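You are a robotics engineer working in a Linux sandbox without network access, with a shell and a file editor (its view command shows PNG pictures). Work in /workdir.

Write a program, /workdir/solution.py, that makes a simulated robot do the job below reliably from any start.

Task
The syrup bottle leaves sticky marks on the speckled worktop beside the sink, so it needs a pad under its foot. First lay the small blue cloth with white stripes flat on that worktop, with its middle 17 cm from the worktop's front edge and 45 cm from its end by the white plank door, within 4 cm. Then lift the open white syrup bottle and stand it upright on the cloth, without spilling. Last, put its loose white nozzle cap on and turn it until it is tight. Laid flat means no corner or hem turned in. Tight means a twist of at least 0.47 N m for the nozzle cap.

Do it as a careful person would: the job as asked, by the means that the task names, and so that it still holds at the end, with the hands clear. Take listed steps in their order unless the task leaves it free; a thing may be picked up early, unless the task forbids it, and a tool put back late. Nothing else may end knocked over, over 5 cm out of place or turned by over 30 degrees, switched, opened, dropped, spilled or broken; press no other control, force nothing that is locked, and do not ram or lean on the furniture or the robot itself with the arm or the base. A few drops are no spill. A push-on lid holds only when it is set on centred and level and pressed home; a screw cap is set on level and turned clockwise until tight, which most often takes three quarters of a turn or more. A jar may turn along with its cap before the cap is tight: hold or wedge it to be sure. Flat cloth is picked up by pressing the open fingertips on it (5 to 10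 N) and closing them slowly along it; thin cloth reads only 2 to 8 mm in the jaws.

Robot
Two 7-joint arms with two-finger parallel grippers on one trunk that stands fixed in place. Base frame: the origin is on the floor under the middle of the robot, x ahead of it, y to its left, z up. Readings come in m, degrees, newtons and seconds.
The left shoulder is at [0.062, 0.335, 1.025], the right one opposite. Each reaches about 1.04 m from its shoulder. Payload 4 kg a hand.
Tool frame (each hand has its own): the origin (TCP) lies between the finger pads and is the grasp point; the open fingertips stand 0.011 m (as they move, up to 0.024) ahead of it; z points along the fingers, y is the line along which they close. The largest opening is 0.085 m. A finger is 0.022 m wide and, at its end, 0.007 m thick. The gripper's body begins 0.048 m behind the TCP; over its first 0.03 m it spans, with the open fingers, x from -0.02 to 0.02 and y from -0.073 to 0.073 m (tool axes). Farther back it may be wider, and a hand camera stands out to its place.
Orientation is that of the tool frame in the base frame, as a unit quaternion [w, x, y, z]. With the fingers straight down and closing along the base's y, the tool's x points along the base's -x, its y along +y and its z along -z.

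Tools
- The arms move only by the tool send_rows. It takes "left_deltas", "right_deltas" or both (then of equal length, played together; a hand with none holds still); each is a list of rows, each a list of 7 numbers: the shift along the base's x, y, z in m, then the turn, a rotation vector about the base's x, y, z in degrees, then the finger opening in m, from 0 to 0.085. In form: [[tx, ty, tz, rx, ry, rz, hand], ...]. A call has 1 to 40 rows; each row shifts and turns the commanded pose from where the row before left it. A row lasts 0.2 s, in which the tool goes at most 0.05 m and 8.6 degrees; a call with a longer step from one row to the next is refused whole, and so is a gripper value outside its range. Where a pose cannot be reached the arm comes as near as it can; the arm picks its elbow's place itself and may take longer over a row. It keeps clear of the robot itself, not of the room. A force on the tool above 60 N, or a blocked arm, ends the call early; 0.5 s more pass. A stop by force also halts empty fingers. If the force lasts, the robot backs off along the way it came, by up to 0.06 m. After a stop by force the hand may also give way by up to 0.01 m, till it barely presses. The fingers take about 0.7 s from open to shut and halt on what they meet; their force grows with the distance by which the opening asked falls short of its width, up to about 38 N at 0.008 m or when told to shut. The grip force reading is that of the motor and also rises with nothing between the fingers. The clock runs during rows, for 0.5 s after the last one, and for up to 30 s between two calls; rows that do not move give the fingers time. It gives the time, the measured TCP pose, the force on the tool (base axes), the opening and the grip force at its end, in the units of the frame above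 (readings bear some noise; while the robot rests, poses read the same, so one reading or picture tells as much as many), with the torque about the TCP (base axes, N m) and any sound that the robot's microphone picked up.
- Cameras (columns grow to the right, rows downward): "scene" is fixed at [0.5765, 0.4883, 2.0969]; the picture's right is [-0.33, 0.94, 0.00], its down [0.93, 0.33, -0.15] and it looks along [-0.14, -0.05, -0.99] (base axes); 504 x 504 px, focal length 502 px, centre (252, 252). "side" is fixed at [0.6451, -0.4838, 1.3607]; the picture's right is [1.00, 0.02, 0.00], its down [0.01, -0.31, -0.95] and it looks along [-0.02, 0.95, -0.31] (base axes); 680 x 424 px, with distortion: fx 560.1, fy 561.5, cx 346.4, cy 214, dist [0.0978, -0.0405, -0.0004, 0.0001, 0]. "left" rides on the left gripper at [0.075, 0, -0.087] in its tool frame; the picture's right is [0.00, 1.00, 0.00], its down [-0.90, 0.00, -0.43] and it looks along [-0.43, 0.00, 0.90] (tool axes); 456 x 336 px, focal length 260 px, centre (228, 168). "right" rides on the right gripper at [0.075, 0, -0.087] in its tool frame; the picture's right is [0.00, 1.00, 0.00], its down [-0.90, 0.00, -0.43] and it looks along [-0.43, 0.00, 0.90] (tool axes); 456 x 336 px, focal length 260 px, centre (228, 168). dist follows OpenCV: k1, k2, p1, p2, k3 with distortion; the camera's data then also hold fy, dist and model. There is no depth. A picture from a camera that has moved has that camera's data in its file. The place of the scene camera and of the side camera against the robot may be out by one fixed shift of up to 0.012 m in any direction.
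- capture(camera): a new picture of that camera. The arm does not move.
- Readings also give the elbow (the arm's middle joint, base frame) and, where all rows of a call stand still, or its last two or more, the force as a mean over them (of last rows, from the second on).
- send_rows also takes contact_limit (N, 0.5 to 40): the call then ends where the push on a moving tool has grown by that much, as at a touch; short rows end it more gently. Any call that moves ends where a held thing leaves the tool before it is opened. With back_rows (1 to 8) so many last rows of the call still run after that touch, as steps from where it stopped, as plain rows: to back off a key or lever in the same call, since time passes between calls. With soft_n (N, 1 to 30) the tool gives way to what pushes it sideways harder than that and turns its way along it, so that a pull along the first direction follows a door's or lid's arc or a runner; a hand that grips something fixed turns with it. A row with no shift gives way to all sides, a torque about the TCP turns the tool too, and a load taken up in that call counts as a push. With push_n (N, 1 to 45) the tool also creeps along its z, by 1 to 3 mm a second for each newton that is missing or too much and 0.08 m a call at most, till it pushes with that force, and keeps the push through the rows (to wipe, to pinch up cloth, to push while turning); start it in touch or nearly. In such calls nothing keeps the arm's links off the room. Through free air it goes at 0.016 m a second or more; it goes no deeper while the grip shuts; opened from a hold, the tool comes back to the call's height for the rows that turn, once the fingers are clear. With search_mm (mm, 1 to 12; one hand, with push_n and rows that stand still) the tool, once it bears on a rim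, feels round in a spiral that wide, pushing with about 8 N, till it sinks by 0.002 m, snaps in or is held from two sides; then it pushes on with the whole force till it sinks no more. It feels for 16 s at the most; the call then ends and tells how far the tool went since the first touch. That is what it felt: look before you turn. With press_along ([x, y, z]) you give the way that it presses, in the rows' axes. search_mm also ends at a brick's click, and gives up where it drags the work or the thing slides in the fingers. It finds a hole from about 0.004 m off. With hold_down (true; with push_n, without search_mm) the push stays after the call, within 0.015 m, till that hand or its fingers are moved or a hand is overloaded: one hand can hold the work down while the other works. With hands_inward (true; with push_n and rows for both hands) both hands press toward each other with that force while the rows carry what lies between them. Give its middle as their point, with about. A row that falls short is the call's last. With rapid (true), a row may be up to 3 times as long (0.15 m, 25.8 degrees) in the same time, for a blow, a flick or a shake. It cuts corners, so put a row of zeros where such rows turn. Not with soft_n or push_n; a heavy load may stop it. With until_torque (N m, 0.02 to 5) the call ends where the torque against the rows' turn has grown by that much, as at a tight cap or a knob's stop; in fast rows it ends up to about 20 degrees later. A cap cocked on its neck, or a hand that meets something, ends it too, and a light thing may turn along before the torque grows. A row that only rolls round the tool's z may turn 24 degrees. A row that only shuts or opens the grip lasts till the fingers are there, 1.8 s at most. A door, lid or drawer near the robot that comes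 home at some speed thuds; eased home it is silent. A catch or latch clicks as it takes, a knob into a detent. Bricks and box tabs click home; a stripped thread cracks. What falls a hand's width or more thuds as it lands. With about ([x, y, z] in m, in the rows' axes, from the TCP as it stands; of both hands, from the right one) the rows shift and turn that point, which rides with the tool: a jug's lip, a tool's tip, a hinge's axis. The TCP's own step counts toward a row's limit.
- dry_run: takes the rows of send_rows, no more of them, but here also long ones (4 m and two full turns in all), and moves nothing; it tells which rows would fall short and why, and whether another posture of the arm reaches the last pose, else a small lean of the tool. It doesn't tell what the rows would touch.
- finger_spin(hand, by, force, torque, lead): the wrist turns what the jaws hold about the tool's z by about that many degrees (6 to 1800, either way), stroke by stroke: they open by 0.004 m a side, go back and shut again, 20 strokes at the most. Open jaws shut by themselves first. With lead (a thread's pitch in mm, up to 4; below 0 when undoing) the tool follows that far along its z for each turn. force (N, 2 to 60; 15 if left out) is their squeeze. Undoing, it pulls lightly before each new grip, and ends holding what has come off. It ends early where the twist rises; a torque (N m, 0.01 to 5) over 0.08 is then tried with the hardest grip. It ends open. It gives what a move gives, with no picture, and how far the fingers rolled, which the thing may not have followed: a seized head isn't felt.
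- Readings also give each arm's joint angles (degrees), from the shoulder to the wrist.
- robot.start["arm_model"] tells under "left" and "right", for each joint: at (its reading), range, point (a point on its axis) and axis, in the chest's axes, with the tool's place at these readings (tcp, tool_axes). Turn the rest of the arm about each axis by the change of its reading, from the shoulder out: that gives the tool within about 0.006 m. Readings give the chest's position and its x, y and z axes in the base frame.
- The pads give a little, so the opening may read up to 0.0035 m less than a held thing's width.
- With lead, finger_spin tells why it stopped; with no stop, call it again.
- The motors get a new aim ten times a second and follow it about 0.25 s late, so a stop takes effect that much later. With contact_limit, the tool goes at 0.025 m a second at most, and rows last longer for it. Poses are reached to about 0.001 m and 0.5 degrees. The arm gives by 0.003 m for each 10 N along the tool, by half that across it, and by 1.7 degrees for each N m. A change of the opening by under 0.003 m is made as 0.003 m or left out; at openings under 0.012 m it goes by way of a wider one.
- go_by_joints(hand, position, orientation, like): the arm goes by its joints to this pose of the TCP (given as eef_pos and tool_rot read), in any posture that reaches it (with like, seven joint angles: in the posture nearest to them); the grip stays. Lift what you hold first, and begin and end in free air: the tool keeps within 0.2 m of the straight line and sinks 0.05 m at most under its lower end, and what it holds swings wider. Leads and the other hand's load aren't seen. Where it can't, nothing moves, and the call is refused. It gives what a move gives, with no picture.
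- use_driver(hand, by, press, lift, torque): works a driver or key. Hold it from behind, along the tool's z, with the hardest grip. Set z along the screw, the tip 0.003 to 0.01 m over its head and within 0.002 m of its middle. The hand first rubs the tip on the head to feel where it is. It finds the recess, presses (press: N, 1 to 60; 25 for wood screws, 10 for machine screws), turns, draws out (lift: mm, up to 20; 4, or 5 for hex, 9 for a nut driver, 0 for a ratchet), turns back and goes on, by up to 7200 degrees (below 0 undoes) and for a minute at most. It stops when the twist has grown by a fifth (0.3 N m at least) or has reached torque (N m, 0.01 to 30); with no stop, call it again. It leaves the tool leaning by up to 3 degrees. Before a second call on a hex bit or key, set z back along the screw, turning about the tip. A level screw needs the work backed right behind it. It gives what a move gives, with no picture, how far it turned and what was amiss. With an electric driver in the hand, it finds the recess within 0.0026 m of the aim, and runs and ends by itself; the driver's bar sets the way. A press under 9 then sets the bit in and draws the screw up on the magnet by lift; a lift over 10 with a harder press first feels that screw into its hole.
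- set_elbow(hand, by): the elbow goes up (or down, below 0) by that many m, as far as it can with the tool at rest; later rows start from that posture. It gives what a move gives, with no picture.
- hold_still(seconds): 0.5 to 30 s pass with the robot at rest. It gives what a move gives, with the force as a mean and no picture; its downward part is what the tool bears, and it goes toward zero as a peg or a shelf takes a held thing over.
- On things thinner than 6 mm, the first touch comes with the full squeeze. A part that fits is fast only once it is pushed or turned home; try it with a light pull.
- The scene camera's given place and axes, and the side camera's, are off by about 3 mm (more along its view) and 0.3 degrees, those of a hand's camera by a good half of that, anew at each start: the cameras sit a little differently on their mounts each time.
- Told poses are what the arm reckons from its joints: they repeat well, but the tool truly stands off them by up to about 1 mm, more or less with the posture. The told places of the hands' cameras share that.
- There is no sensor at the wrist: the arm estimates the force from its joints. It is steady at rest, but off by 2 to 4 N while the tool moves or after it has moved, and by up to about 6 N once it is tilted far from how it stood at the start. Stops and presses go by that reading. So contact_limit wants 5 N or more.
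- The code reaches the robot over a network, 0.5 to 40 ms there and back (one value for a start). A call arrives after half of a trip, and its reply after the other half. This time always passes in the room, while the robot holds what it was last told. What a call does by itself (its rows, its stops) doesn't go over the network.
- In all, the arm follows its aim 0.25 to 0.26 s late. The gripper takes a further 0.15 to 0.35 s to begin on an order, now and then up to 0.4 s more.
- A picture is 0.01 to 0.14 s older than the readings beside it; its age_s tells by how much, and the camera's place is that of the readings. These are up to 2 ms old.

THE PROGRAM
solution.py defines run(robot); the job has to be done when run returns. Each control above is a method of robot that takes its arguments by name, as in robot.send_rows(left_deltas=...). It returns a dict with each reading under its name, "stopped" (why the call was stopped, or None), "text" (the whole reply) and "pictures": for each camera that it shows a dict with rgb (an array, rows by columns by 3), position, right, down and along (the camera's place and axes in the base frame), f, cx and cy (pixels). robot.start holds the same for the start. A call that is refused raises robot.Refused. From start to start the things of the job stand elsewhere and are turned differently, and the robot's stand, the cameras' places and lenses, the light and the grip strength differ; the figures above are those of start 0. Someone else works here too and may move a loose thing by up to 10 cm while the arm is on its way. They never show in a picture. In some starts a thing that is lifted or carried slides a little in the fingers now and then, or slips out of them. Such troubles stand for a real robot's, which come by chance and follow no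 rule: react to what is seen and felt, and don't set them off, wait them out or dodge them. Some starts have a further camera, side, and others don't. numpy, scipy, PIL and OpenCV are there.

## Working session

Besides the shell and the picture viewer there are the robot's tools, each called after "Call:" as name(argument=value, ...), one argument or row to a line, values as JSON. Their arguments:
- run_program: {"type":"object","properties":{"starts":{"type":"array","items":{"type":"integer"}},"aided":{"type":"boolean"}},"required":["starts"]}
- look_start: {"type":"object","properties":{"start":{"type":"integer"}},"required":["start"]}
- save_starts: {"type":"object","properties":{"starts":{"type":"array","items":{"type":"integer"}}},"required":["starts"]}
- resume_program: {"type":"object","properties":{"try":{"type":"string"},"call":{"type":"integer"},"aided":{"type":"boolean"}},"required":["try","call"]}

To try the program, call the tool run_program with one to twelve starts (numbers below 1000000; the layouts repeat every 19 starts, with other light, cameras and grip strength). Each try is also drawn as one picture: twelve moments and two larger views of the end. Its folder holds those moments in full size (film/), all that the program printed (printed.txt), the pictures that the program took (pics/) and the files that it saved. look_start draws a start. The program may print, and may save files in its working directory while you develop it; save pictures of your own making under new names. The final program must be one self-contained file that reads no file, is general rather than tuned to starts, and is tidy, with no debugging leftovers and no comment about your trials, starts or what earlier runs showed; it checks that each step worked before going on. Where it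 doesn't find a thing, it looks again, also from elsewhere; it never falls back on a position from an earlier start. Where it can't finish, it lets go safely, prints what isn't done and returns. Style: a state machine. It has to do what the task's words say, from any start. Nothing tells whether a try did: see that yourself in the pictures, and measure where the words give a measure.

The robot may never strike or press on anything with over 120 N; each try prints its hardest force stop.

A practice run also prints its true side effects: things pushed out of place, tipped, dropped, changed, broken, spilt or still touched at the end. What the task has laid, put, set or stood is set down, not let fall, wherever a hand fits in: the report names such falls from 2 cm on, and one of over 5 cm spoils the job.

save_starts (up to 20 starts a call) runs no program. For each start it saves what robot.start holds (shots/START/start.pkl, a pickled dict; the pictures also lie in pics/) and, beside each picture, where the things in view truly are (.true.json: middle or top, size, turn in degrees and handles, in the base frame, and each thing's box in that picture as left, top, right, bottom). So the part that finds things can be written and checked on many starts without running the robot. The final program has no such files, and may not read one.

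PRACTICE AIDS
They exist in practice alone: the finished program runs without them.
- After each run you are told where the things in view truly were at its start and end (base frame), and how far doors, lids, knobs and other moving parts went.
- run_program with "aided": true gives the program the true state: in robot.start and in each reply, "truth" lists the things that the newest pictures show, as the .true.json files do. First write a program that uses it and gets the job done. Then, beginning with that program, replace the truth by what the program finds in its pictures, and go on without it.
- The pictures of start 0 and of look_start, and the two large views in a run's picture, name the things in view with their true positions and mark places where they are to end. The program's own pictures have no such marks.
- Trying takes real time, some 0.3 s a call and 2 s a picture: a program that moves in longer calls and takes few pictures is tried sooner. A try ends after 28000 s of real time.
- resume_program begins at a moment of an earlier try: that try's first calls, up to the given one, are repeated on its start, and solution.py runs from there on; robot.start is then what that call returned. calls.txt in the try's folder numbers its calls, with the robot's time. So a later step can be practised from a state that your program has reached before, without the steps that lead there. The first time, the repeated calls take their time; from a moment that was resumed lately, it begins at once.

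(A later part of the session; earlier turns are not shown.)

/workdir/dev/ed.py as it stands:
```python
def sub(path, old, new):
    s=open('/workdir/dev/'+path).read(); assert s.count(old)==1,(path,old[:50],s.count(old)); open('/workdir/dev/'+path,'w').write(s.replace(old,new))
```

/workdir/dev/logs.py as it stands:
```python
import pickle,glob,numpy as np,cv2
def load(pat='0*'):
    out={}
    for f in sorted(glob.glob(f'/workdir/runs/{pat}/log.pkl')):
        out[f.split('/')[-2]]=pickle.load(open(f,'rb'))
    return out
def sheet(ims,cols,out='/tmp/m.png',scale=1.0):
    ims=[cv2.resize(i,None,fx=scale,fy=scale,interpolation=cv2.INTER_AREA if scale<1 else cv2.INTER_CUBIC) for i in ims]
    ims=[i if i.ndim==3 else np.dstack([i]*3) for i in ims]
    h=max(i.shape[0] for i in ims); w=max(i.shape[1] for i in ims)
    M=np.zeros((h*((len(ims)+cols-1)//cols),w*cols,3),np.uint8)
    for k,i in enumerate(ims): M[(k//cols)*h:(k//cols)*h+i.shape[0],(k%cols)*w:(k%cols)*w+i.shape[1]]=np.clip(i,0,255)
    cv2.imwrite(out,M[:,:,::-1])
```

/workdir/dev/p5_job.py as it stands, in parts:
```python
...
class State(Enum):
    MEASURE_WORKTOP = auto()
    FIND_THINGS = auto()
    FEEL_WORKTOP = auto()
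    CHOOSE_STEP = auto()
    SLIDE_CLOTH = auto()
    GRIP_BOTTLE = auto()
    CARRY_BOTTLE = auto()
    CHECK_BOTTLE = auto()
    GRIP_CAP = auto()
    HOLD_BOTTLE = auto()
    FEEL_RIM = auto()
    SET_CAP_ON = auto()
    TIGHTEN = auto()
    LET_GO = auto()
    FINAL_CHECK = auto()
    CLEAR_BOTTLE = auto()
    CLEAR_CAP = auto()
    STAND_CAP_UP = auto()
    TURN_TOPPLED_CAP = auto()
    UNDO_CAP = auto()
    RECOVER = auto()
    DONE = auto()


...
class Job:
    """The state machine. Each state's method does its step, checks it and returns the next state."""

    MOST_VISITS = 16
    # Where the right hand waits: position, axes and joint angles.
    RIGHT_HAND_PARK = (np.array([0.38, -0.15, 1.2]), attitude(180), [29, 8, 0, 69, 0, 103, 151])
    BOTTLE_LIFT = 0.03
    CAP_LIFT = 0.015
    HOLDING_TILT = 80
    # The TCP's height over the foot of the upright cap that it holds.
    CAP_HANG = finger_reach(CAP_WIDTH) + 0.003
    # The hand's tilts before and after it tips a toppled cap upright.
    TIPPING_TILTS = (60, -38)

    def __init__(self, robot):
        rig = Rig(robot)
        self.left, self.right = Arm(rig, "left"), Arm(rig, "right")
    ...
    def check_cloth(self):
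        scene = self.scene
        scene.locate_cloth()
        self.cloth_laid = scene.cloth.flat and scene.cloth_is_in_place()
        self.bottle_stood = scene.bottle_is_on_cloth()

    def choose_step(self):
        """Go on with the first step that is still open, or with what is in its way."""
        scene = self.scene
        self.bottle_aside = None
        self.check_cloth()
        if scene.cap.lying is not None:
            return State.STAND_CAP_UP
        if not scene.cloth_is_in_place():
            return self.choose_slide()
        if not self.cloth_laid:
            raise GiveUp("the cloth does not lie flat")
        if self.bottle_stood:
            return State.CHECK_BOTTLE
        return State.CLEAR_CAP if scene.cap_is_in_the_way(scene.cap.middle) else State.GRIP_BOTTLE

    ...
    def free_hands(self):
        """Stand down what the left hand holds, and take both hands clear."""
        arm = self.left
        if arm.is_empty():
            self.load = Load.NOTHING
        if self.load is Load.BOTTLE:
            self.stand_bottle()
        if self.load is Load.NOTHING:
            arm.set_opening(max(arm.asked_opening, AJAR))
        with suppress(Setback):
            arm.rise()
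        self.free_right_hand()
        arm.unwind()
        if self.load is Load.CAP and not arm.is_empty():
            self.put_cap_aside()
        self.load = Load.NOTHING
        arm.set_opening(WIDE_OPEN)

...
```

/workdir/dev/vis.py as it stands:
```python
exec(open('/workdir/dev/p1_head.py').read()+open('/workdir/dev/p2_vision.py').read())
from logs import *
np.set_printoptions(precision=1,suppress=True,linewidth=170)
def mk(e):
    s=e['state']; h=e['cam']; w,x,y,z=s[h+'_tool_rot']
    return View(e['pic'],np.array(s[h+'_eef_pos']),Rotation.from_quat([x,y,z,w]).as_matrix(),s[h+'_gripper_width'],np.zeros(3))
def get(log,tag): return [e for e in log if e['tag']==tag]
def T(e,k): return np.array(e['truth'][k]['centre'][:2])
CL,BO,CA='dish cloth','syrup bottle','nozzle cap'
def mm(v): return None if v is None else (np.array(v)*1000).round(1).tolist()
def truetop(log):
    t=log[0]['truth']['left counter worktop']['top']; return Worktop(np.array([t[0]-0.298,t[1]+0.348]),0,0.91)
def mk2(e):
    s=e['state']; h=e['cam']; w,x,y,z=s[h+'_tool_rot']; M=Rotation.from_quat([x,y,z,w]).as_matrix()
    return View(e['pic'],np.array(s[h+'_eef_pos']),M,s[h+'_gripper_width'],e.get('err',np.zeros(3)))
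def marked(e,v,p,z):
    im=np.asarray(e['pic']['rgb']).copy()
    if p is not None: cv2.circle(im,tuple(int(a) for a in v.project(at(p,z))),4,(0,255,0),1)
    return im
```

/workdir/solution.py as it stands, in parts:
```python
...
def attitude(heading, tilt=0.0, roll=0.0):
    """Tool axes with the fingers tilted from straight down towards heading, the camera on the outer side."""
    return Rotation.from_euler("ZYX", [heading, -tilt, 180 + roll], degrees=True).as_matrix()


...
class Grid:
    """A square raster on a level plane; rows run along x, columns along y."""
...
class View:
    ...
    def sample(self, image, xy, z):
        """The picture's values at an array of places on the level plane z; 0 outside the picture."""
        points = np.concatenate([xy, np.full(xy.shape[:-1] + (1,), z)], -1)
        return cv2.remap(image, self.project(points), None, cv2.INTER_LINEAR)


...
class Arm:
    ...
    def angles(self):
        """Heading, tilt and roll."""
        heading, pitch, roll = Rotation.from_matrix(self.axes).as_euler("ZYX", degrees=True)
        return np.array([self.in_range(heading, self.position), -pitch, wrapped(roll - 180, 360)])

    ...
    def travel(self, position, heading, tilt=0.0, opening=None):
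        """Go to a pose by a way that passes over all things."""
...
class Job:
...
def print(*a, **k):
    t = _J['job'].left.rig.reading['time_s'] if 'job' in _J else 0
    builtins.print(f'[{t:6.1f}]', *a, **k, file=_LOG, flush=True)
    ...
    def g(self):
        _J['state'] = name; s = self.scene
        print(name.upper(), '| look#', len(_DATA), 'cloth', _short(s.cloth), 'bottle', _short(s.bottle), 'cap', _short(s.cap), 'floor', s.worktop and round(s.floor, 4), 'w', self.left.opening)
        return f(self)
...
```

```bash
cd /workdir/dev && cat p4_plan.py; cat build.sh ed.py brief.sh; cat hook.py
```

```text
# ---------------------------------------------------------------- room to move

Slide = namedtuple("Slide", "touch shift heading tilt")


def box_points(x_range, y_range):
    xs, ys = (np.linspace(low, high, int((high - low) / 0.012) + 2) for low, high in (x_range, y_range))
    return np.stack(np.meshgrid(xs, ys), -1).reshape(-1, 2)


@cache
def hand_shape():
    """Points all over the half open gripper, its camera and the wrist, in the tool frame."""
    tip, wide = finger_reach(AJAR), AJAR / 2
    boxes = [((-0.011, 0.011), (-wide - 0.01, wide + 0.01), (tip, -0.015)),
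             ((-0.02, 0.02), (-wide - 0.03, wide + 0.03), (-0.02, -0.05, -0.08)),
             ((-0.038, 0.038), (-0.038, 0.038), (-0.085, -0.12, -0.16, -0.2, -0.24, -0.28)),
             ((0.03, 0.095), (-0.02, 0.02), (-0.068, -0.105)),
             ((-0.065, -0.03), (-0.018, 0.018), (-0.11, -0.15))]
    return np.array([(x, y, z) for xs, ys, levels in boxes for x, y in box_points(xs, ys) for z in levels])


def hand_points(position, heading, tilt):
    return position + hand_shape() @ attitude(heading, tilt).T


def cloth_points(cloth):
    half = CLOTH_SIDE / 2 + 0.002
    return cloth.middle + turned(box_points((-half, half), (-half, half)), cloth.yaw)


def swept(points, shift):
    """The ground that the points pass over in a level shift."""
    shares = np.linspace(0, 1, int(np.linalg.norm(shift) / 0.01) + 2)
    return np.vstack([np.atleast_2d(points)[:, :2] + share * shift for share in shares])


def gap_to_place(points, place):
    return float(np.min(np.linalg.norm(points[:, :2] - place, axis=1), initial=np.inf))


def gap_to_bottle(points, bottle):
    """The least level distance from the points to the bottle's oval."""
    local = turned(np.atleast_2d(points)[:, :2] - bottle.middle, -bottle.yaw) + 1e-9
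    radius = np.linalg.norm(local, axis=1)
    return float(np.min(radius - radius / np.linalg.norm(local / BOTTLE_HALF_AXES, axis=1), initial=np.inf))


# ---------------------------------------------------------------- the scene

class Scene:
    """What is known of the worktop and the things on it, found with one hand's camera."""

    # Poses of that hand (position, heading, tilt) from which its camera overlooks the worktop.
    LOOKOUTS = (((0.42, 0.60, 1.26), 90, 28), ((0.45, 0.42, 1.26), 0, 35), ((0.36, 0.30, 1.26), 0, 35))
    OTHER_LOOKOUTS = (((0.36, 0.56, 1.26), 0, 35), ((0.55, 0.55, 1.24), 40, 40), ((0.52, 0.33, 1.24), -10, 35))
    # The arm's joint angles at the first of them; from there all its work lies well inside the joints' ranges.
    LOOKOUT_POSTURE = [-15, 11, 5, 61, 25, 96, -64]
    SEARCH_RADIUS = 0.11

    def __init__(self, arm):
        self.arm = arm
        self.overview = []
        self.worktop = self.cloth = self.bottle = self.cap = None
        self.cap_may_be_on = False

    @property
    def floor(self):
        return self.worktop.height

    @property
    def goal(self):
        return self.worktop.place(PAD_FROM_FRONT, PAD_FROM_END)

    def cloth_is_in_place(self):
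        return distance(self.cloth.middle, self.goal) < 0.55 * PAD_TOLERANCE

    def bottle_is_on_cloth(self):
        return distance(self.bottle.middle, self.cloth.middle) < 0.018

    def set_worktop(self, worktop):
        self.worktop = self.arm.worktop = worktop
        self.arm.safe_height = self.floor + BOTTLE_HEIGHT + 0.07

    def expect_cap_on(self):
        self.cap_may_be_on = True
        self.arm.safe_height = self.floor + BOTTLE_HEIGHT + CAP_HEIGHT + 0.03

    # ---- looking

    def views_from(self, lookouts):
        self.arm.rise()
        views = []
        for position, heading, tilt in lookouts:
            self.arm.move(np.array(position), heading, tilt)
            views.append(self.arm.look())
        return views

    def pose_to_look_down(self, xy, height, heading=None):
        """The pose that has the camera straight above a place, the hand tilted as far as its reach asks."""
        heading = self.arm.outward(xy) if heading is None else heading
        for tilt in (12, 20, 30, 40, 50, 60):
            position = at(xy, self.floor + height) - attitude(heading, tilt) @ self.arm.camera
            if self.arm.reaches(position, heading, tilt):
                break
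        return position, heading, tilt

    def look_down(self, xy, height, heading=None):
        self.arm.travel(*self.pose_to_look_down(xy, height, heading))
        return self.arm.look()

    def measure_worktop(self):
        position, heading, tilt = self.LOOKOUTS[0]
        self.arm.move_by_joints(np.array(position), attitude(heading, tilt), self.LOOKOUT_POSTURE)
        self.overview = self.views_from(self.LOOKOUTS)
        height = find_height(*self.overview[1:])
        worktop = height and find_worktop(self.overview, height)
        if not worktop:
            self.overview += self.views_from(self.OTHER_LOOKOUTS)
            height = height or find_height(self.overview[1], self.overview[3])
            worktop = height and find_worktop(self.overview, height)
        if not worktop:
            raise GiveUp("the worktop's edges are not to be seen")
        self.set_worktop(worktop)

    def guesses(self, thing, spot_in):
        """Places to look for a thing: where it was seen last, then what ever wider looks suggest."""
        yield from spot_in(self.overview) if thing is None else [thing.middle]
        for lookouts in (self.LOOKOUTS, self.OTHER_LOOKOUTS):
            yield from spot_in(self.views_from(lookouts))

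    def spot_cloth(self, views):
        found = [cloth for cloth in (find_cloth(view, self.worktop) for view in views) if cloth]
        return [cloth.middle for cloth in sorted(found, key=lambda cloth: not cloth.whole)[:1]]

    def spot_bottle(self, views):
        return spot(views, self.worktop, bottle_likeness, SHOULDER_HEIGHT, 0.07)

    def spot_cap(self, views):
        views = [view.hide(self.bottle, self.floor) for view in views]
        beside_bottle = [self.bottle.middle + 0.07 * unit(self.bottle.yaw + side) for side in (90, -90)]
        return spot(views, self.worktop, cap_likeness, SKIRT_HEIGHT, 0.04) + beside_bottle

    def locate_cloth(self):
        for guess in self.guesses(self.cloth, self.spot_cloth):
            whole = None
            for height in (0.34, 0.37, 0.32, 0.4):
                cloth = find_cloth(self.look_down(guess, height).hide(self.bottle, self.floor), self.worktop)
                if cloth is None:
                    break
                if cloth.whole and distance(cloth.middle, guess) < 0.04:
                    whole = cloth
                    if cloth.flat:
                        break
                guess = cloth.middle
            if whole:
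                self.cloth = whole
                return
        raise GiveUp("the cloth is not to be seen")

    def locate_bottle(self, heading=None):
        capped = self.cap_may_be_on and not self.arm.grips(CAP_WIDTH)
        for guess in self.guesses(self.bottle, self.spot_bottle):
            for _ in range(4):
                view = self.look_down(guess, BOTTLE_HEIGHT + (0.2 if capped else 0.17), heading)
                search = (view, guess, self.floor, self.SEARCH_RADIUS)
                bottle = (capped and fit_capped_bottle(*search)) or fit_open_bottle(*search)
                if bottle is None:
                    break
                if distance(bottle.middle, guess) < 0.008:
                    self.bottle = bottle
                    return
                guess = bottle.middle
        raise GiveUp("the bottle is not to be seen standing")

    def locate_cap(self):
        for guess in self.guesses(self.cap, self.spot_cap):
            for _ in range(3):
                view = self.look_down(guess, 0.31).hide(self.bottle, self.floor)
                cap = fit_cap(view, guess, self.floor, self.SEARCH_RADIUS)
                if cap is None:
                    break
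                if distance(cap.middle, guess) < 0.015:
                    self.cap = cap
                    return
                guess = cap.middle
        raise GiveUp("the cap is not to be seen")

    def true_camera(self):
        """Find how far the camera sits off its given place, by the bottle's mouth seen from two sides."""
        self.arm.mount_error = np.zeros(3)
        seen = []
        for turn in (80, -80):
            self.locate_bottle(self.arm.outward(self.bottle.middle) + turn)
            seen.append((self.bottle.middle, self.arm.axes[:2, :2]))
        (first, first_axes), (second, second_axes) = seen
        error = np.linalg.solve(first_axes - second_axes, second - first)
        if np.linalg.norm(error) > 0.008:
            raise Setback("the bottle has moved between two looks")
        self.arm.mount_error = at(error, 0.0)
        self.bottle = self.bottle._replace(middle=second + second_axes @ error)

    # ---- room

    def low_parts(self, position, heading, tilt):
        """The parts of the hand that could meet the bottle."""
        hand = hand_points(position, heading, tilt)
        return hand[hand[:, 2] < self.floor + BOTTLE_HEIGHT + CLEARANCE]

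    def has_room(self, position, heading, tilt):
        """Whether the hand reaches a pose from above and is clear of the bottle and the walls there."""
        return (self.arm.reaches(position, heading, tilt) and self.arm.can_rise_from(position, heading)
                and gap_to_bottle(self.low_parts(position, heading, tilt), self.bottle) > CLEARANCE
                and self.worktop.gap_to_walls(hand_points(position, heading, tilt)) > CLEARANCE)

    def way_is_free(self, position, heading, tilt):
        """Whether the hand and a cap in it have room all along the straight way to a pose."""
        arm = self.arm
        poses = np.linspace([*arm.position, *arm.angles[:2]], [*position, arm.in_range(heading, position), tilt], 12)
        return (gap_to_bottle(poses, self.bottle) > CAP_HEIGHT
                and all(self.has_room(pose[:3], *pose[3:]) for pose in poses))

    def places_near(self, xy):
        """Places on the front part of the worktop, the nearest first."""
        local = box_points((0.09, 0.38), (0.14, WORKTOP_LENGTH - 0.07))
        return sorted((self.worktop.place(*point) for point in local), key=lambda place: distance(place, xy))

    def cap_is_in_the_way(self, cap, margin=0.0):
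        """Whether a cap there hinders standing the bottle on the cloth, or being taken afterwards."""
        way = swept(self.bottle.middle, self.goal - self.bottle.middle)
        return gap_to_place(way, cap) < 0.07 + margin or distance(cap, self.goal) < 0.12 + margin

    def places_for_cap(self):
        cloth_way = swept(cloth_points(self.cloth), self.goal - self.cloth.middle)
        return (place for place in self.places_near(self.cap.middle)
                if gap_to_place(cloth_way, place) > 0.06 and distance(place, self.bottle.middle) > 0.15
                and not self.cap_is_in_the_way(place, 0.03))

    def places_for_bottle(self):
        start, cap = self.bottle.middle, self.cap.middle
        cloth_way = swept(cloth_points(self.cloth), self.goal - self.cloth.middle)
        return (place for place in self.places_near(start)
                if gap_to_place(cloth_way, place) > 0.08 and distance(place, cap) > 0.18
                and distance(place, start) > 0.04
                and gap_to_place(swept(start, place - start), cap) > min(distance(start, cap) - 0.002, 0.1))

    def slides(self):
        """Ways to draw the cloth to the goal by its leading half that keep clear of the bottle, the plainest first."""
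        offsets = [np.zeros(2)] + [radius * unit(angle) for radius in (0.007, 0.014) for angle in range(0, 360, 45)]
        for offset in offsets:
            shift = self.goal + offset - self.cloth.middle
            if gap_to_bottle(swept(cloth_points(self.cloth), shift), self.bottle) < CLEARANCE:
                continue
            touch = self.cloth.middle + 0.033 * unit(heading_of(shift))
            outward = self.arm.outward(touch)
            square = outward + wrapped(heading_of(shift) - outward, 180)
            for heading in (square, square - 25, square + 25):
                tilt = self.arm.tilt_to_reach(at(touch, self.floor + 0.1), heading, 0)
                pose = (fingertips_at(touch, self.floor, heading, tilt, AJAR), heading, tilt)
                if self.has_room(*pose) and gap_to_bottle(swept(self.low_parts(*pose), shift), self.bottle) > CLEARANCE:
                    yield Slide(touch, shift, heading, tilt)


def first(options, what):
    for option in options:
        return option
    raise GiveUp(f"there is no {what}")


#!/bin/bash
cd /workdir/dev
cat p1_head.py p2_vision.py p3_arm.py p4_plan.py p5_job.py > core.py
if [ "$1" = final ]; then cp core.py ../solution.py; else cat core.py hook.py $@ > ../solution.py; fi
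python3 -m py_compile ../solution.py && rm -rf ../__pycache__
def sub(path, old, new):
    s=open('/workdir/dev/'+path).read(); assert s.count(old)==1,(path,old[:50],s.count(old)); open('/workdir/dev/'+path,'w').write(s.replace(old,new))
#!/bin/bash
for d in /workdir/runs/$1; do echo "== $(basename $d)"; grep -v '   look ' $d/log.txt | sed 's/ | look#.*//; s/\[ *[0-9.]*\] *//; s/the commanded pose.*//; s/stopped in row//; s/the left tool went since the first touch/went/; s/stopped: the twist at the wrist rose to the torque asked for/rose/; s/MEASURE_WORKTOP/MEAS/;s/FIND_THINGS/FIND/;s/FEEL_WORKTOP/FEEL/;s/CHOOSE_STEP/CH/;s/_BOTTLE/_B/;s/touch True/t/;s/! finger_spin//;s/! send_rows//;s/fingers rolled: //;s/strokes: //' | tr -d "'" | cut -c1-${2:-130} | tr '\n' ';'; echo; done


# ======== development hook
import builtins, pickle, time, traceback
_LOG = open('log.txt', 'w')
_DATA = []
_J = {}
def print(*a, **k):
    t = _J['job'].left.rig.reading['time_s'] if 'job' in _J else 0
    builtins.print(f'[{t:6.1f}]', *a, **k, file=_LOG, flush=True)
np.set_printoptions(precision=4, suppress=True, linewidth=200)
def _truth(rep):
    for x in rep.get('truth') or []:
        if x['name'] in ('dish cloth', 'syrup bottle', 'nozzle cap', 'left counter worktop'):
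            _J.setdefault('truth', {})[x['name']] = x
def _look(self):
    rep = self.rig.robot.capture(camera=self.side); _truth(rep)
    pic = rep['pictures'][self.side]
    _DATA.append(dict(tag=_J.get('state'), cam=self.side, pic=pic, truth=dict(_J.get('truth', {})), err=self.mount_error.copy(),
                      state={k: v for k, v in self.rig.reading.items() if k not in ('pictures', 'truth', 'text', 'arm_model')}))
    tr = _J.get('truth')
    if tr: print('   look', len(_DATA) - 1, {k.split()[-1]: (v['centre'], v.get('yaw'), v.get('tilt')) for k, v in tr.items() if 'centre' in v})
    return View(pic, self.position, self.axes, self.opening, self.mount_error)
Arm.look = _look
_call = Rig.call
def _logcall(self, control, **kw):
    rep = _call(self, control, **kw)
    ex = [k[:110] for k in rep['text'].split('\n') if not k.startswith(('left_', 'right_', 'chest', 'time', 'left joints allow', 'right joints allow', 'hardest press')) and 'changed by as much' not in k]
    if ex: print('   !', control, ex)
    if control in ('finger_spin', 'go_by_joints') and kw['hand'] == 'left': print('   look joints', control, np.round(rep['left_joint angles']).tolist())
    q = np.abs(rep['left_joint angles'])
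    if q[5] > 113 or q[4] > 150 or q[6] > 168: print('   !joints', np.round(rep['left_joint angles']).astype(int).tolist())
    return rep
Rig.call = _logcall
_fd = Arm.feel_down
def _feel(self, expected, beyond, **k):
    r = _fd(self, expected, beyond, **k); print('   touch', r, round((self.position[2] - expected) * 1000, 1)); return r
Arm.feel_down = _feel
_ft = Job.feel_twist
def _twist(self):
    seq = []; snd = self.left.send
    def s2(*a, **k):
        r = snd(*a, **k); seq.append((round(self.left.twist, 2), round(self.right.twist, 2))); return r
    self.left.send = s2
    try: r = _ft(self)
    finally: del self.left.send
    print('   look twists', seq[2:], 'grip', self.left._read('grasp_force'), self.right._read('grasp_force'))
    print('   twist', round(r, 2), 'in', len(seq) - 3); return r
Job.feel_twist = _twist
_hr = Arm._rows_to
def _rows(self, position, heading, tilt, step, gently):
    if self.side == 'left':
        a = self.angles; e = a if heading is None else np.array([self.in_range(heading, position), tilt, 0.0])
        g = min(self.headroom(self.position + k * (position - self.position), attitude(*(a + k * (e - a)))[:, 2]) for k in np.linspace(0, 1, 9))
        if g < 0.02: print('   !headroom', round(g, 3))
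    return _hr(self, position, heading, tilt, step, gently)
Arm._rows_to = _rows
def _short(x):
    return None if x is None else [np.round(v, 4).tolist() if isinstance(v, np.ndarray) else (round(v) if isinstance(v, float) else v) for v in x]
def _wrap(name):
    f = getattr(Job, name)
    def g(self):
        _J['state'] = name; s = self.scene
        print(name.upper(), '| look#', len(_DATA), 'cloth', _short(s.cloth), 'bottle', _short(s.bottle), 'cap', _short(s.cap), 'floor', s.worktop and round(s.floor, 4), 'w', self.left.opening)
        return f(self)
    setattr(Job, name, g)
for _s in State:
    if _s is not State.DONE: _wrap(_s.name.lower())
def run(robot):
    _truth(robot.start)
    job = _J['job'] = Job(robot)
    try: job.run(); print('goal', job.scene.worktop and job.scene.goal, 'err', job.left.mount_error)
    except Exception: print(traceback.format_exc()); raise
    finally: pickle.dump(_DATA, open('log.pkl', 'wb'))
```

```bash
cd /workdir/dev && cat p2_vision.py; cat tint.py
```

```text
# ---------------------------------------------------------------- vision

Cloth = namedtuple("Cloth", "middle yaw whole flat")
Bottle = namedtuple("Bottle", "middle yaw capped", defaults=[False])
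# The middle of the skirt and, for a toppled cap, the heading from its nozzle to its skirt.
Cap = namedtuple("Cap", "middle lying", defaults=[None])

CIRCLE = unit(np.arange(0, 360, 5)).T


def blurred(image, sigma):
    return cv2.GaussianBlur(image.astype(np.float32), (0, 0), sigma)


def ramp(values, low, high):
    return np.clip((values - low) / (high - low), 0, 1).astype(np.float32)


def mean_under(kernel, plan):
    return cv2.filter2D(plan.astype(np.float32), -1, kernel / kernel.sum(), borderType=cv2.BORDER_CONSTANT)


class Grid:
    """A square raster on a level plane; rows run along x, columns along y."""

    def __init__(self, middle, half_side, cell):
        self.cell = cell
        self.half = int(round(half_side / cell))
        self.middle = np.array(middle[:2], float)
        steps = np.arange(-self.half, self.half + 1) * cell
        self.xy = self.middle + np.stack(np.meshgrid(steps, steps, indexing="ij"), -1)

    def place(self, row, column):
        return self.middle + (np.array([row, column], float).T - self.half) * self.cell

    def ring_mean(self, plan, inner, outer):
        """The mean of plan over a ring about each cell."""
        steps = np.arange(-int(outer / self.cell) - 2, int(outer / self.cell) + 3) * self.cell
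        radius = np.hypot(*np.meshgrid(steps, steps))
        kernel = ramp(radius - outer, self.cell / 2, -self.cell / 2)
        if inner > 0:
            kernel *= ramp(radius - inner, -self.cell / 2, self.cell / 2)
        return mean_under(kernel, plan)

    def peak(self, score, within=np.inf):
        """The place and height of the highest score within a distance of the middle."""
        score = np.where(np.linalg.norm(self.xy - self.middle, axis=-1) < within, score, -np.inf)
        row, column = np.unravel_index(np.argmax(score), score.shape)
        return self.place(row, column), float(score[row, column])

    def peaks(self, score, least, apart, count=4):
        """The places of the highest scores, the best first."""
        score, found = score.copy(), []
        while len(found) < count and score.max() > least:
            found.append(self.peak(score)[0])
            score[np.linalg.norm(self.xy - found[-1], axis=-1) < apart] = -np.inf
        return found


class View:
    """A hand camera's picture, its colours taken relative to the grey of the worktop."""

    def __init__(self, picture, tool_position, tool_axes, opening, mount_error):
        self.origin = np.array(picture["position"], float) + tool_axes @ mount_error
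        self.axes = np.array([picture["right"], picture["down"], picture["along"]], float)
        self.focal, self.centre = picture["f"], np.array([picture["cx"], picture["cy"]]) - 0.5
        rgb = np.asarray(picture["rgb"], np.float32)
        self.clear = self._beside_fingers(rgb.shape[:2], tool_position, tool_axes, opening)
        self.unhidden = np.ones_like(self.clear)

        green = rgb[..., 1]
        lit = (self.clear > 0) & (green > 0.5 * np.percentile(green, 75))
        self.light = green / np.median(green[lit])
        colour = np.log(blurred(rgb, 1.0) + 8)
        red, blue = colour[..., 0] - colour[..., 1], colour[..., 2] - colour[..., 1]
        red, blue = red - np.median(red[lit]), blue - np.median(blue[lit])
        self.red = ramp(red, 0.05, 0.45)
        # Where the cloth has soaked up syrup, its blue turns purple.
        blue_or_purple = np.maximum(np.minimum(blue, -red), blue - np.maximum(red, 0) - 0.15)
        self.blue = blue_or_purple * ramp(blurred(self.light, 1.0), 0.1, 0.2) * self.clear
        # The white plastic is a shade more violet than the worktop, its sheen and the steel sink.
        self.plastic = (ramp(blue + red, 0.015, 0.04) * ramp(blue - red, -0.04, -0.005) * ramp(red, -0.05, -0.02)
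                        * ramp(blurred(self.light, 1.0), 0.15, 0.3) * self.clear)

    def _beside_fingers(self, shape, tool_position, tool_axes, opening):
        clear = np.ones(shape, np.float32)
        inner, tip = opening / 2, finger_reach(opening)
        pad = [(x, inner + y, tip + z) for x in (-0.013, 0.013) for y in (-0.002, 0.012) for z in (0.002, -0.04)]
        link = [(x, y, z) for x in (-0.021, 0.021)
                for y, z in ((inner - 0.003, tip - 0.03), (inner + 0.022, tip - 0.03), (0.075, -0.05), (0.02, -0.06))]
        for side in (-1, 1):
            for part in (pad, link):
                pixels = self.project(tool_position + np.array(part) * [1, side, 1] @ tool_axes.T)
                cv2.fillConvexPoly(clear, cv2.convexHull(pixels.astype(np.int32)), 0.0)
        return clear

    def hide(self, bottle, floor):
        """Leave the bottle out of the search for other things."""
        if bottle is not None:
            oval = bottle.middle + turned(CIRCLE * (BOTTLE_HALF_AXES + 0.002), bottle.yaw)
            neck = bottle.middle + CIRCLE * (CAP_RADIUS + 0.002)
            levels = ((oval, 0.0), (oval, SHOULDER_HEIGHT), (neck, BOTTLE_HEIGHT))
            pixels = self.project(np.array([at(xy, floor + z) for outline, z in levels for xy in outline]))
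            cv2.fillConvexPoly(self.unhidden, cv2.convexHull(np.clip(pixels, -5000, 5000).astype(np.int32)), 0.0)
        self.plastic *= self.unhidden
        return self

    def project(self, points):
        local = (points - self.origin) @ self.axes.T
        return (self.centre + self.focal * local[..., :2] / np.maximum(local[..., 2:], 1e-3)).astype(np.float32)

    def sample(self, image, xy, z):
        """The picture's values at an array of places on the level plane z; 0 outside the picture."""
        points = np.concatenate([xy, np.full(xy.shape[:-1] + (1,), z)], -1)
        return cv2.remap(image, self.project(points), None, cv2.INTER_LINEAR)


class Worktop:
    """The worktop, by its height and the corner where its front edge meets its end by the door."""

    def __init__(self, corner, inward, height):
        self.corner, self.height = corner, height
        self.axes = np.array([unit(inward), unit(inward - 90)])

    def place(self, from_front, from_end):
        return self.corner + np.array([from_front, from_end]) @ self.axes

    def holds(self, xy):
        local = (xy - self.corner) @ self.axes.T
        return np.all((local > 0) & (local < [WORKTOP_DEPTH, WORKTOP_LENGTH]), axis=-1)

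    def gap_to_walls(self, points):
        """The least distance from the points to the walls behind the worktop and at its end."""
        from_front, from_end = self.axes @ (points[:, :2] - self.corner).T
        return min(WORKTOP_DEPTH - from_front.max(), from_end.min())

    def gap_overhead(self, point):
        """The distance from a point to the shelf and the wall cupboard."""
        local = at(self.axes @ (point[:2] - self.corner), point[2] - self.height)
        return np.linalg.norm(np.maximum(OVERHEAD_CORNERS - local, 0), axis=1).min()

    def grid(self, cell):
        return Grid(self.place(WORKTOP_DEPTH / 2, WORKTOP_LENGTH / 2), 0.42, cell)


def find_height(first, second):
    """The height at which the speckle agrees in two views from the same attitude, or None."""
    grid = Grid((first.origin + second.origin) / 2 + 0.2 * first.axes[2], 0.15, 0.002)
    speckles = [np.clip(blurred(view.light, 0.8) - blurred(view.light, 2.5), -0.05, 0.05)
                * cv2.erode(view.clear, np.ones((9, 9))) for view in (first, second)]

    def agreement(z):
        a, b = first.sample(speckles[0], grid.xy, z), second.sample(speckles[1], grid.xy, z)
        return (a * b).sum() / (np.sqrt((a * a).sum() * (b * b).sum()) + 1e-9)

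    height = max(USUAL_WORKTOP_HEIGHT + np.arange(-0.1, 0.1, 0.001), key=agreement)
    return float(height) if agreement(height) > 0.3 else None


def find_worktop(views, height):
    """Fit the front edge and the end as two square lines between bright worktop and the dark beyond."""
    grid = Grid(np.mean([view.origin for view in views], axis=0), 0.55, 0.003)
    points = []
    for view in views:
        light = blurred(np.log(np.maximum(view.sample(view.light, grid.xy, height), 0) + 0.15), 1.0)
        clear = cv2.erode(view.sample(view.clear, grid.xy, height), np.ones((9, 9))) > 0.99
        slope = np.stack(np.gradient(light), -1)
        steep = clear & (np.linalg.norm(slope, axis=-1) > 0.04)
        points.append(np.hstack([grid.xy[steep], slope[steep]]))
    points = np.vstack(points)

    def best_line(inward):
        """The outermost long step up in brightness along inward: its offset and strength."""
        bins = np.arange(-1.5, 1.5, 0.002)
        steps = np.histogram(points[:, :2] @ unit(inward), bins, weights=points[:, 2:] @ unit(inward))[0]
        steps = np.convolve(steps, [1, 2, 3, 2, 1], "same") / 3 * grid.cell
        return bins[np.argmax(steps)] + 0.001, steps.max()

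    inward = max(np.arange(-20, 20.1, 0.25), key=lambda a: best_line(a)[1] + best_line(a - 90)[1])
    (front, front_strength), (end, end_strength) = best_line(inward), best_line(inward - 90)
    if min(front_strength, end_strength) < 0.06:
        return None
    return Worktop(front * unit(inward) + end * unit(inward - 90), inward, height)


def find_cloth(view, worktop):
    """The blue patch on the worktop, or None."""
    grid = worktop.grid(0.0015)
    blue = view.sample(view.blue, grid.xy, worktop.height) * worktop.holds(grid.xy)
    count, labels = cv2.connectedComponents(cv2.dilate((blue > 0.15).astype(np.uint8), np.ones((27, 27), np.uint8)))
    areas = np.bincount(labels[blue > 0.15], minlength=count) * grid.cell ** 2
    if areas.max() < 0.1 * CLOTH_SIDE ** 2:
        return None
    # The thin hem beyond the outer stripe shows only faintly.
    faint = (blue > 0.035) & (blue > 0.4 * cv2.dilate(blue, np.ones((5, 5))))
    hull = cv2.convexHull(grid.xy[faint & (labels == areas.argmax())].astype(np.float32))
    box = cv2.minAreaRect(hull)
    middle, corners = np.array(box[0]), cv2.boxPoints(box).astype(float)
    around = middle + (hull.reshape(1, -1, 2) - middle) * 1.1
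    whole = view.sample(view.clear, around, worktop.height).min() > 0.99
    in_sight = view.sample(view.unhidden, (middle + 0.85 * (corners - middle))[None], worktop.height)[0] > 0.5
    corner_gaps = np.array([-cv2.pointPolygonTest(hull, tuple(corner), True) for corner in corners])
    flat = min(box[1]) > 0.82 * CLOTH_SIDE and np.all(corner_gaps[in_sight] < 0.027)
    return Cloth(middle, box[2], bool(whole), bool(flat))


def shows_cloth(view, cloth, floor):
    """Whether the blue in a close view lies just where the cloth is thought to be."""
    grid = Grid(cloth.middle, 0.12, 0.003)
    blue = view.sample(view.blue, grid.xy, floor) > 0.15
    beyond_hem = np.abs(turned(grid.xy - cloth.middle, -cloth.yaw)).max(axis=-1) - CLOTH_SIDE / 2
    inside = (beyond_hem < -0.005) & (view.sample(view.clear, grid.xy, floor) > 0.99)
    return blue[inside].sum() > 0.5 * inside.sum() and blue[beyond_hem > 0.015].sum() < 0.05 * inside.sum()


def shows_cap(view, cap, floor):
    """Whether a close view shows plastic where the cap's skirt is thought to be."""
    return view.sample(view.plastic, Grid(cap.middle, 0.015, 0.001).xy, floor + SKIRT_HEIGHT).mean() > 0.18


def shows_mouth(view, bottle, floor):
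    """Whether a close view shows the bottle's mouth where it is thought to be."""
    mouth = fit_mouth(view, bottle.middle, floor + BOTTLE_HEIGHT, 0.02)
    return mouth is not None and distance(mouth, bottle.middle) < 0.008


def spot(views, worktop, likeness, height, apart):
    """The places on the worktop where the views agree best on a thing, the best first."""
    grid = worktop.grid(0.003)
    total = weight = 0.0
    for view in views:
        seen = grid.ring_mean(view.sample(view.clear, grid.xy, worktop.height + height), 0, 0.02) ** 2
        total, weight = total + seen * likeness(view, grid, worktop.height), weight + seen
    return grid.peaks(total / np.maximum(weight, 0.7) * worktop.holds(grid.xy), 0.2, apart)


def bottle_likeness(view, grid, floor):
    """High where a patch of plastic as large as the shoulder shows, the more so about a dark mouth."""
    shoulder = grid.ring_mean(view.sample(view.plastic, grid.xy, floor + SHOULDER_HEIGHT), 0.012, 0.03)
    light = view.sample(view.light + 1 - view.clear, grid.xy, floor + BOTTLE_HEIGHT)
    mouth = ramp(grid.ring_mean(light, 0.014, 0.022) - grid.ring_mean(light, 0, 0.01), 0, 0.6)
    return shoulder * (1 + mouth) / 2


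def cap_likeness(view, grid, floor):
    """High where a lone patch of plastic as large as the cap shows."""
    plastic = view.sample(view.plastic, grid.xy, floor + SKIRT_HEIGHT)
    return grid.ring_mean(plastic, 0, CAP_RADIUS) - 2 * grid.ring_mean(plastic, 0.026, 0.045)


def fit_mouth(view, near, top, within):
    """The middle of the bottle's dark mouth seen from above, or None."""
    grid = Grid(near, within + 0.03, 0.001)
    light = view.sample(view.light + 1 - view.clear, grid.xy, top)
    inside, around = grid.ring_mean(light, 0, 0.011), grid.ring_mean(light, 0.0125, 0.02)
    plastic = grid.ring_mean(view.sample(view.plastic, grid.xy, top), 0.014, 0.02)
    middle, strength = grid.peak((around - inside) / (around + 0.1) * plastic, within)
    if strength < 0.2:
        return None
    grid = Grid(middle, 0.02, 0.0002)
    light = np.sqrt(view.sample(view.light, grid.xy, top))
    rim = grid.ring_mean(light, NECK_RADIUS - 0.001, NECK_RADIUS + 0.0003)
    return grid.peak(rim - grid.ring_mean(light, NECK_RADIUS - 0.0028, NECK_RADIUS - 0.0015), 0.005)[0]


def fit_arc(view, near, top, within, least):
    """The middle of the cap's top seen from above, by the dark red arc on the white plastic, or None."""
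    grid = Grid(near, within + 0.03, 0.0005)
    inner, outer = ARC_RADIUS - 0.0008, ARC_RADIUS + 0.0008

    def arc(grid):
        light = np.log(np.maximum(view.sample(view.light + 1 - view.clear, grid.xy, top), 0) + 0.1)
        dark_red = view.sample(view.red, grid.xy, top) - light
        beside = np.maximum(grid.ring_mean(dark_red, outer + 0.001, outer + 0.003),
                            grid.ring_mean(dark_red, inner - 0.003, inner - 0.001))
        return grid.ring_mean(dark_red, inner, outer) - beside

    plastic = view.sample(view.plastic, grid.xy, top)
    white = np.minimum(grid.ring_mean(plastic, 0, 0.008), grid.ring_mean(plastic, 0.0135, CAP_RADIUS - 0.0005))
    middle, strength = grid.peak(white * arc(grid), within)
    if strength < least:
        return None
    grid = Grid(middle, 0.02, 0.0002)
    return grid.peak(arc(grid), 0.003)[0]


def fit_oval(view, middle, floor, capped):
    """The upright bottle about this middle, by its oval shoulder, or None."""
    if middle is None:
        return None
    yaws = np.arange(-90, 90, 1.0)

    def on_oval(image, growth):
        ovals = np.array([turned(CIRCLE * (BOTTLE_HALF_AXES + growth), yaw) for yaw in yaws])
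        return view.sample(image, middle + ovals, floor + SHOULDER_HEIGHT)

    seen = on_oval(view.clear, 0.004)
    plastic = np.mean([on_oval(view.plastic, -gap) - on_oval(view.plastic, gap) for gap in (0.002, 0.004)], axis=0)
    edge = np.minimum(np.abs(on_oval(view.light, -0.001) - on_oval(view.light, 0.001)), 0.25)
    fit = ((plastic + 2 * edge) * seen).mean(axis=1)
    return Bottle(middle, float(yaws[fit.argmax()]), capped) if fit.max() > 0.3 else None


def fit_open_bottle(view, near, floor, within):
    return fit_oval(view, fit_mouth(view, near, floor + BOTTLE_HEIGHT, within), floor, False)


def fit_capped_bottle(view, near, floor, within):
    top = floor + BOTTLE_HEIGHT - SEATING_DEPTH + SKIRT_HEIGHT
    return fit_oval(view, fit_arc(view, near, top, within, 0.18), floor, True)


def fit_standing_cap(view, near, floor, within):
    """The upright cap seen from above, as a lone white disc with at least a trace of the arc, or None."""
    grid = Grid(near, within + 0.05, 0.001)
    rough, strength = grid.peak(cap_likeness(view, grid, floor), within)
    middle = fit_arc(view, rough, floor + SKIRT_HEIGHT, 0.005, 0.02) if strength > 0.36 else None
    return None if middle is None else Cap(middle)


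def fit_toppled_cap(view, near, floor, within):
    """The best fit of the cap on its side seen from above, by the outline of skirt and nozzle, and its strength."""
    grid = Grid(near, within + 0.06, 0.001)
    plastic = view.sample(view.plastic, grid.xy, floor + CAP_RADIUS)
    offsets = Grid((0, 0), 0.056, grid.cell).xy

    def fit(heading):
        along, across = np.moveaxis(turned(offsets, -heading), -1, 0)
        skirt = ramp(np.maximum(np.abs(along + 0.002) - 0.011, np.abs(across) - CAP_RADIUS), 0.0005, -0.0005)
        cone = np.abs(across) - np.interp(along, [-0.047, -0.013], [0.003, 0.0095])
        nozzle = ramp(np.maximum(np.abs(along + 0.03) - 0.017, cone), 0.0005, -0.0005)
        whole = np.maximum(skirt, nozzle)
        border = cv2.dilate(whole, cv2.getStructuringElement(cv2.MORPH_ELLIPSE, (13, 13))) - whole
        inside = np.sqrt(np.maximum(mean_under(skirt, plastic) * mean_under(nozzle, plastic), 0))
        middle, strength = grid.peak(inside - mean_under(border, plastic), within)
        return strength, heading, middle

    rough = max(map(fit, range(0, 360, 20)))[1]
    strength, heading, middle = max(map(fit, range(rough - 12, rough + 13, 3)))
    return Cap(middle, float(heading)), strength


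def fit_cap(view, near, floor, within):
    """The cap seen from above, or None. A standing cap also fits the toppled one's outline, but only weakly."""
    toppled, strength = fit_toppled_cap(view, near, floor, within)
    standing = fit_standing_cap(view, near, floor, within) if strength < 0.6 else None
    return standing or (toppled if strength > 0.4 else None)


from vis import *
import sys
def tint(e):
    v=mk2(e); c=T(e,CL); g=Grid(c,0.055,0.001)
    rgb=np.asarray(e['pic']['rgb'],np.float32); P=v.sample(rgb,g.xy,0.911).reshape(-1,3); cl=v.sample(v.clear,g.xy,0.911).ravel()>0.99
    lg=np.log(P+8); m=cl&(lg[:,2]-lg[:,1]>0.25)&(P[:,2]>50)
    if m.sum()<200: return None
    return round(float(np.median(lg[m,0]-lg[m,1])),2)
if __name__=='__main__':
    for k,l in load(sys.argv[1]).items():
        if len(l)<12: continue
        a=[e for e in l if e['tag'] in('check_bottle',)] or l[8:9]
        fin=[e for e in l if e['cam']=='left'][-1]
        print(k,tint(a[-1]),fin['tag'],tint(fin),'grip',max(e['state']['left_grasp_force'] for e in l),max(e['state']['right_grasp_force'] for e in l))
```

```bash
cd /workdir/dev && python3 - <<'E'
from ed import sub
sub('p5_job.py', '''    FINAL_CHECK = auto()
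''', '''    FINAL_CHECK = auto()
    WITHDRAW = auto()
''')
sub('p5_job.py', '''    # Where the right hand waits: position, axes and joint angles.
    RIGHT_HAND_PARK = (np.array([0.38, -0.15, 1.2]), attitude(180), [29, 8, 0, 69, 0, 103, 151])
''', '''    # Where the right hand waits: position, axes and joint angles.
    RIGHT_HAND_PARK = (np.array([0.38, -0.15, 1.2]), attitude(180), [29, 8, 0, 69, 0, 103, 151])
    # Where the left hand ends: position, heading and tilt.
    LEFT_HAND_PARK = (np.array([0.36, 0.38, 1.26]), 0, 20)
''')
sub('p5_job.py', '''        self.check_cloth()
        return State.DONE
''', '''        self.check_cloth()
        return State.WITHDRAW

    def withdraw(self):
        self.left.travel(*self.LEFT_HAND_PARK)
        return State.DONE
''')
E
./build.sh && grep -n "WITHDRAW\|PARK" ../solution.py; ls /workdir/runs | tail -15; ls /workdir/runs/037_start305
```

```text
967:    WITHDRAW = auto()
989:    RIGHT_HAND_PARK = (np.array([0.38, -0.15, 1.2]), attitude(180), [29, 8, 0, 69, 0, 103, 151])
991:    LEFT_HAND_PARK = (np.array([0.36, 0.38, 1.26]), 0, 20)
1373:        if distance(self.right.position, self.RIGHT_HAND_PARK[0]) > 0.05:
1374:            self.right.move_by_joints(*self.RIGHT_HAND_PARK)
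1386:        return State.WITHDRAW
1389:        self.left.travel(*self.LEFT_HAND_PARK)
036_start52
036_start56
036_start8
037_start300
037_start301
037_start302
037_start303
037_start304
037_start305
037_start306
037_start307
037_start308
037_start309
037_start310
037_start311
calls.txt
film
film.png
log.pkl
log.txt
pics
printed.txt
solution.py
```

```bash
cd /workdir/dev && cat vis.py | head -60
```

```text
exec(open('/workdir/dev/p1_head.py').read()+open('/workdir/dev/p2_vision.py').read())
from logs import *
np.set_printoptions(precision=1,suppress=True,linewidth=170)
def mk(e):
    s=e['state']; h=e['cam']; w,x,y,z=s[h+'_tool_rot']
    return View(e['pic'],np.array(s[h+'_eef_pos']),Rotation.from_quat([x,y,z,w]).as_matrix(),s[h+'_gripper_width'],np.zeros(3))
def get(log,tag): return [e for e in log if e['tag']==tag]
def T(e,k): return np.array(e['truth'][k]['centre'][:2])
CL,BO,CA='dish cloth','syrup bottle','nozzle cap'
def mm(v): return None if v is None else (np.array(v)*1000).round(1).tolist()
def truetop(log):
    t=log[0]['truth']['left counter worktop']['top']; return Worktop(np.array([t[0]-0.298,t[1]+0.348]),0,0.91)
def mk2(e):
    s=e['state']; h=e['cam']; w,x,y,z=s[h+'_tool_rot']; M=Rotation.from_quat([x,y,z,w]).as_matrix()
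    return View(e['pic'],np.array(s[h+'_eef_pos']),M,s[h+'_gripper_width'],e.get('err',np.zeros(3)))
def marked(e,v,p,z):
    im=np.asarray(e['pic']['rgb']).copy()
    if p is not None: cv2.circle(im,tuple(int(a) for a in v.project(at(p,z))),4,(0,255,0),1)
    return im
```

```bash
cd /workdir/dev && python3 - <<'E'
from ed import sub
sub('p5_job.py', '''        self.left.travel(*self.LEFT_HAND_PARK)
''', '''        with suppress(Setback):
            self.left.travel(*self.LEFT_HAND_PARK)
''')
E
cat > tint2.py <<'E'
from vis import *
import sys
def tint(e):
    v=mk2(e); g=Grid(v.origin,0.07,0.001)
    rgb=np.asarray(e['pic']['rgb'],np.float32); P=v.sample(rgb,g.xy,0.911).reshape(-1,3); cl=v.sample(v.clear,g.xy,0.911).ravel()>0.99
    lg=np.log(P+8); m=cl&(lg[:,2]-lg[:,1]>0.25)&(P[:,2]>50)
    if m.sum()<200: return None
    return round(float(np.median(lg[m,0]-lg[m,1])),2)
for k,l in load(sys.argv[1]).items():
    a=[e for e in l if e['tag'] in('choose_step',)]
    fin=[e for e in l if e['cam']=='left'][-1]
    print(k,tint(a[0]),fin['tag'],tint(fin),'grip',max(e['state']['left_grasp_force'] for e in l),max(e['state']['right_grasp_force'] for e in l))
E
python3 tint2.py '037*'; ./build.sh final; grep -c "development hook" ../solution.py; wc -l ../solution.py; awk 'length>120' ../solution.py | wc -l; grep -n "open(\|pickle\|print(" ../solution.py; python3 -m pyflakes ../solution.py 2>&1 | head
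```

```text
037_start300 -0.46 final_check -0.45 grip 33.7 32.4
037_start301 -0.47 final_check -0.46 grip 38.2 30.5
037_start302 -0.49 final_check -0.48 grip 33.2 27.5
037_start303 -0.46 final_check -0.45 grip 36.3 35.6
037_start304 -0.45 final_check -0.44 grip 32.3 26.4
037_start305 -0.47 final_check -0.45 grip 26.4 24.4
037_start306 -0.36 final_check -0.35 grip 34.6 31.0
037_start307 -0.49 final_check -0.48 grip 38.1 36.4
037_start308 -0.52 final_check -0.51 grip 32.5 28.4
037_start309 -0.46 final_check -0.45 grip 37.0 32.9
037_start310 -0.49 final_check -0.47 grip 35.7 28.7
037_start311 -0.44 final_check -0.43 grip 43.1 34.9
0
1489 ../solution.py
0
1022:                    print(f"{state.name}: {setback}")
1025:            print(f"Giving up: {reason}")
1029:                print(f"While letting go: {trouble}")
1033:        print("Not done: " + ", ".join(missing) if missing else "The job is done.")
python3.13: No module named pyflakes
```

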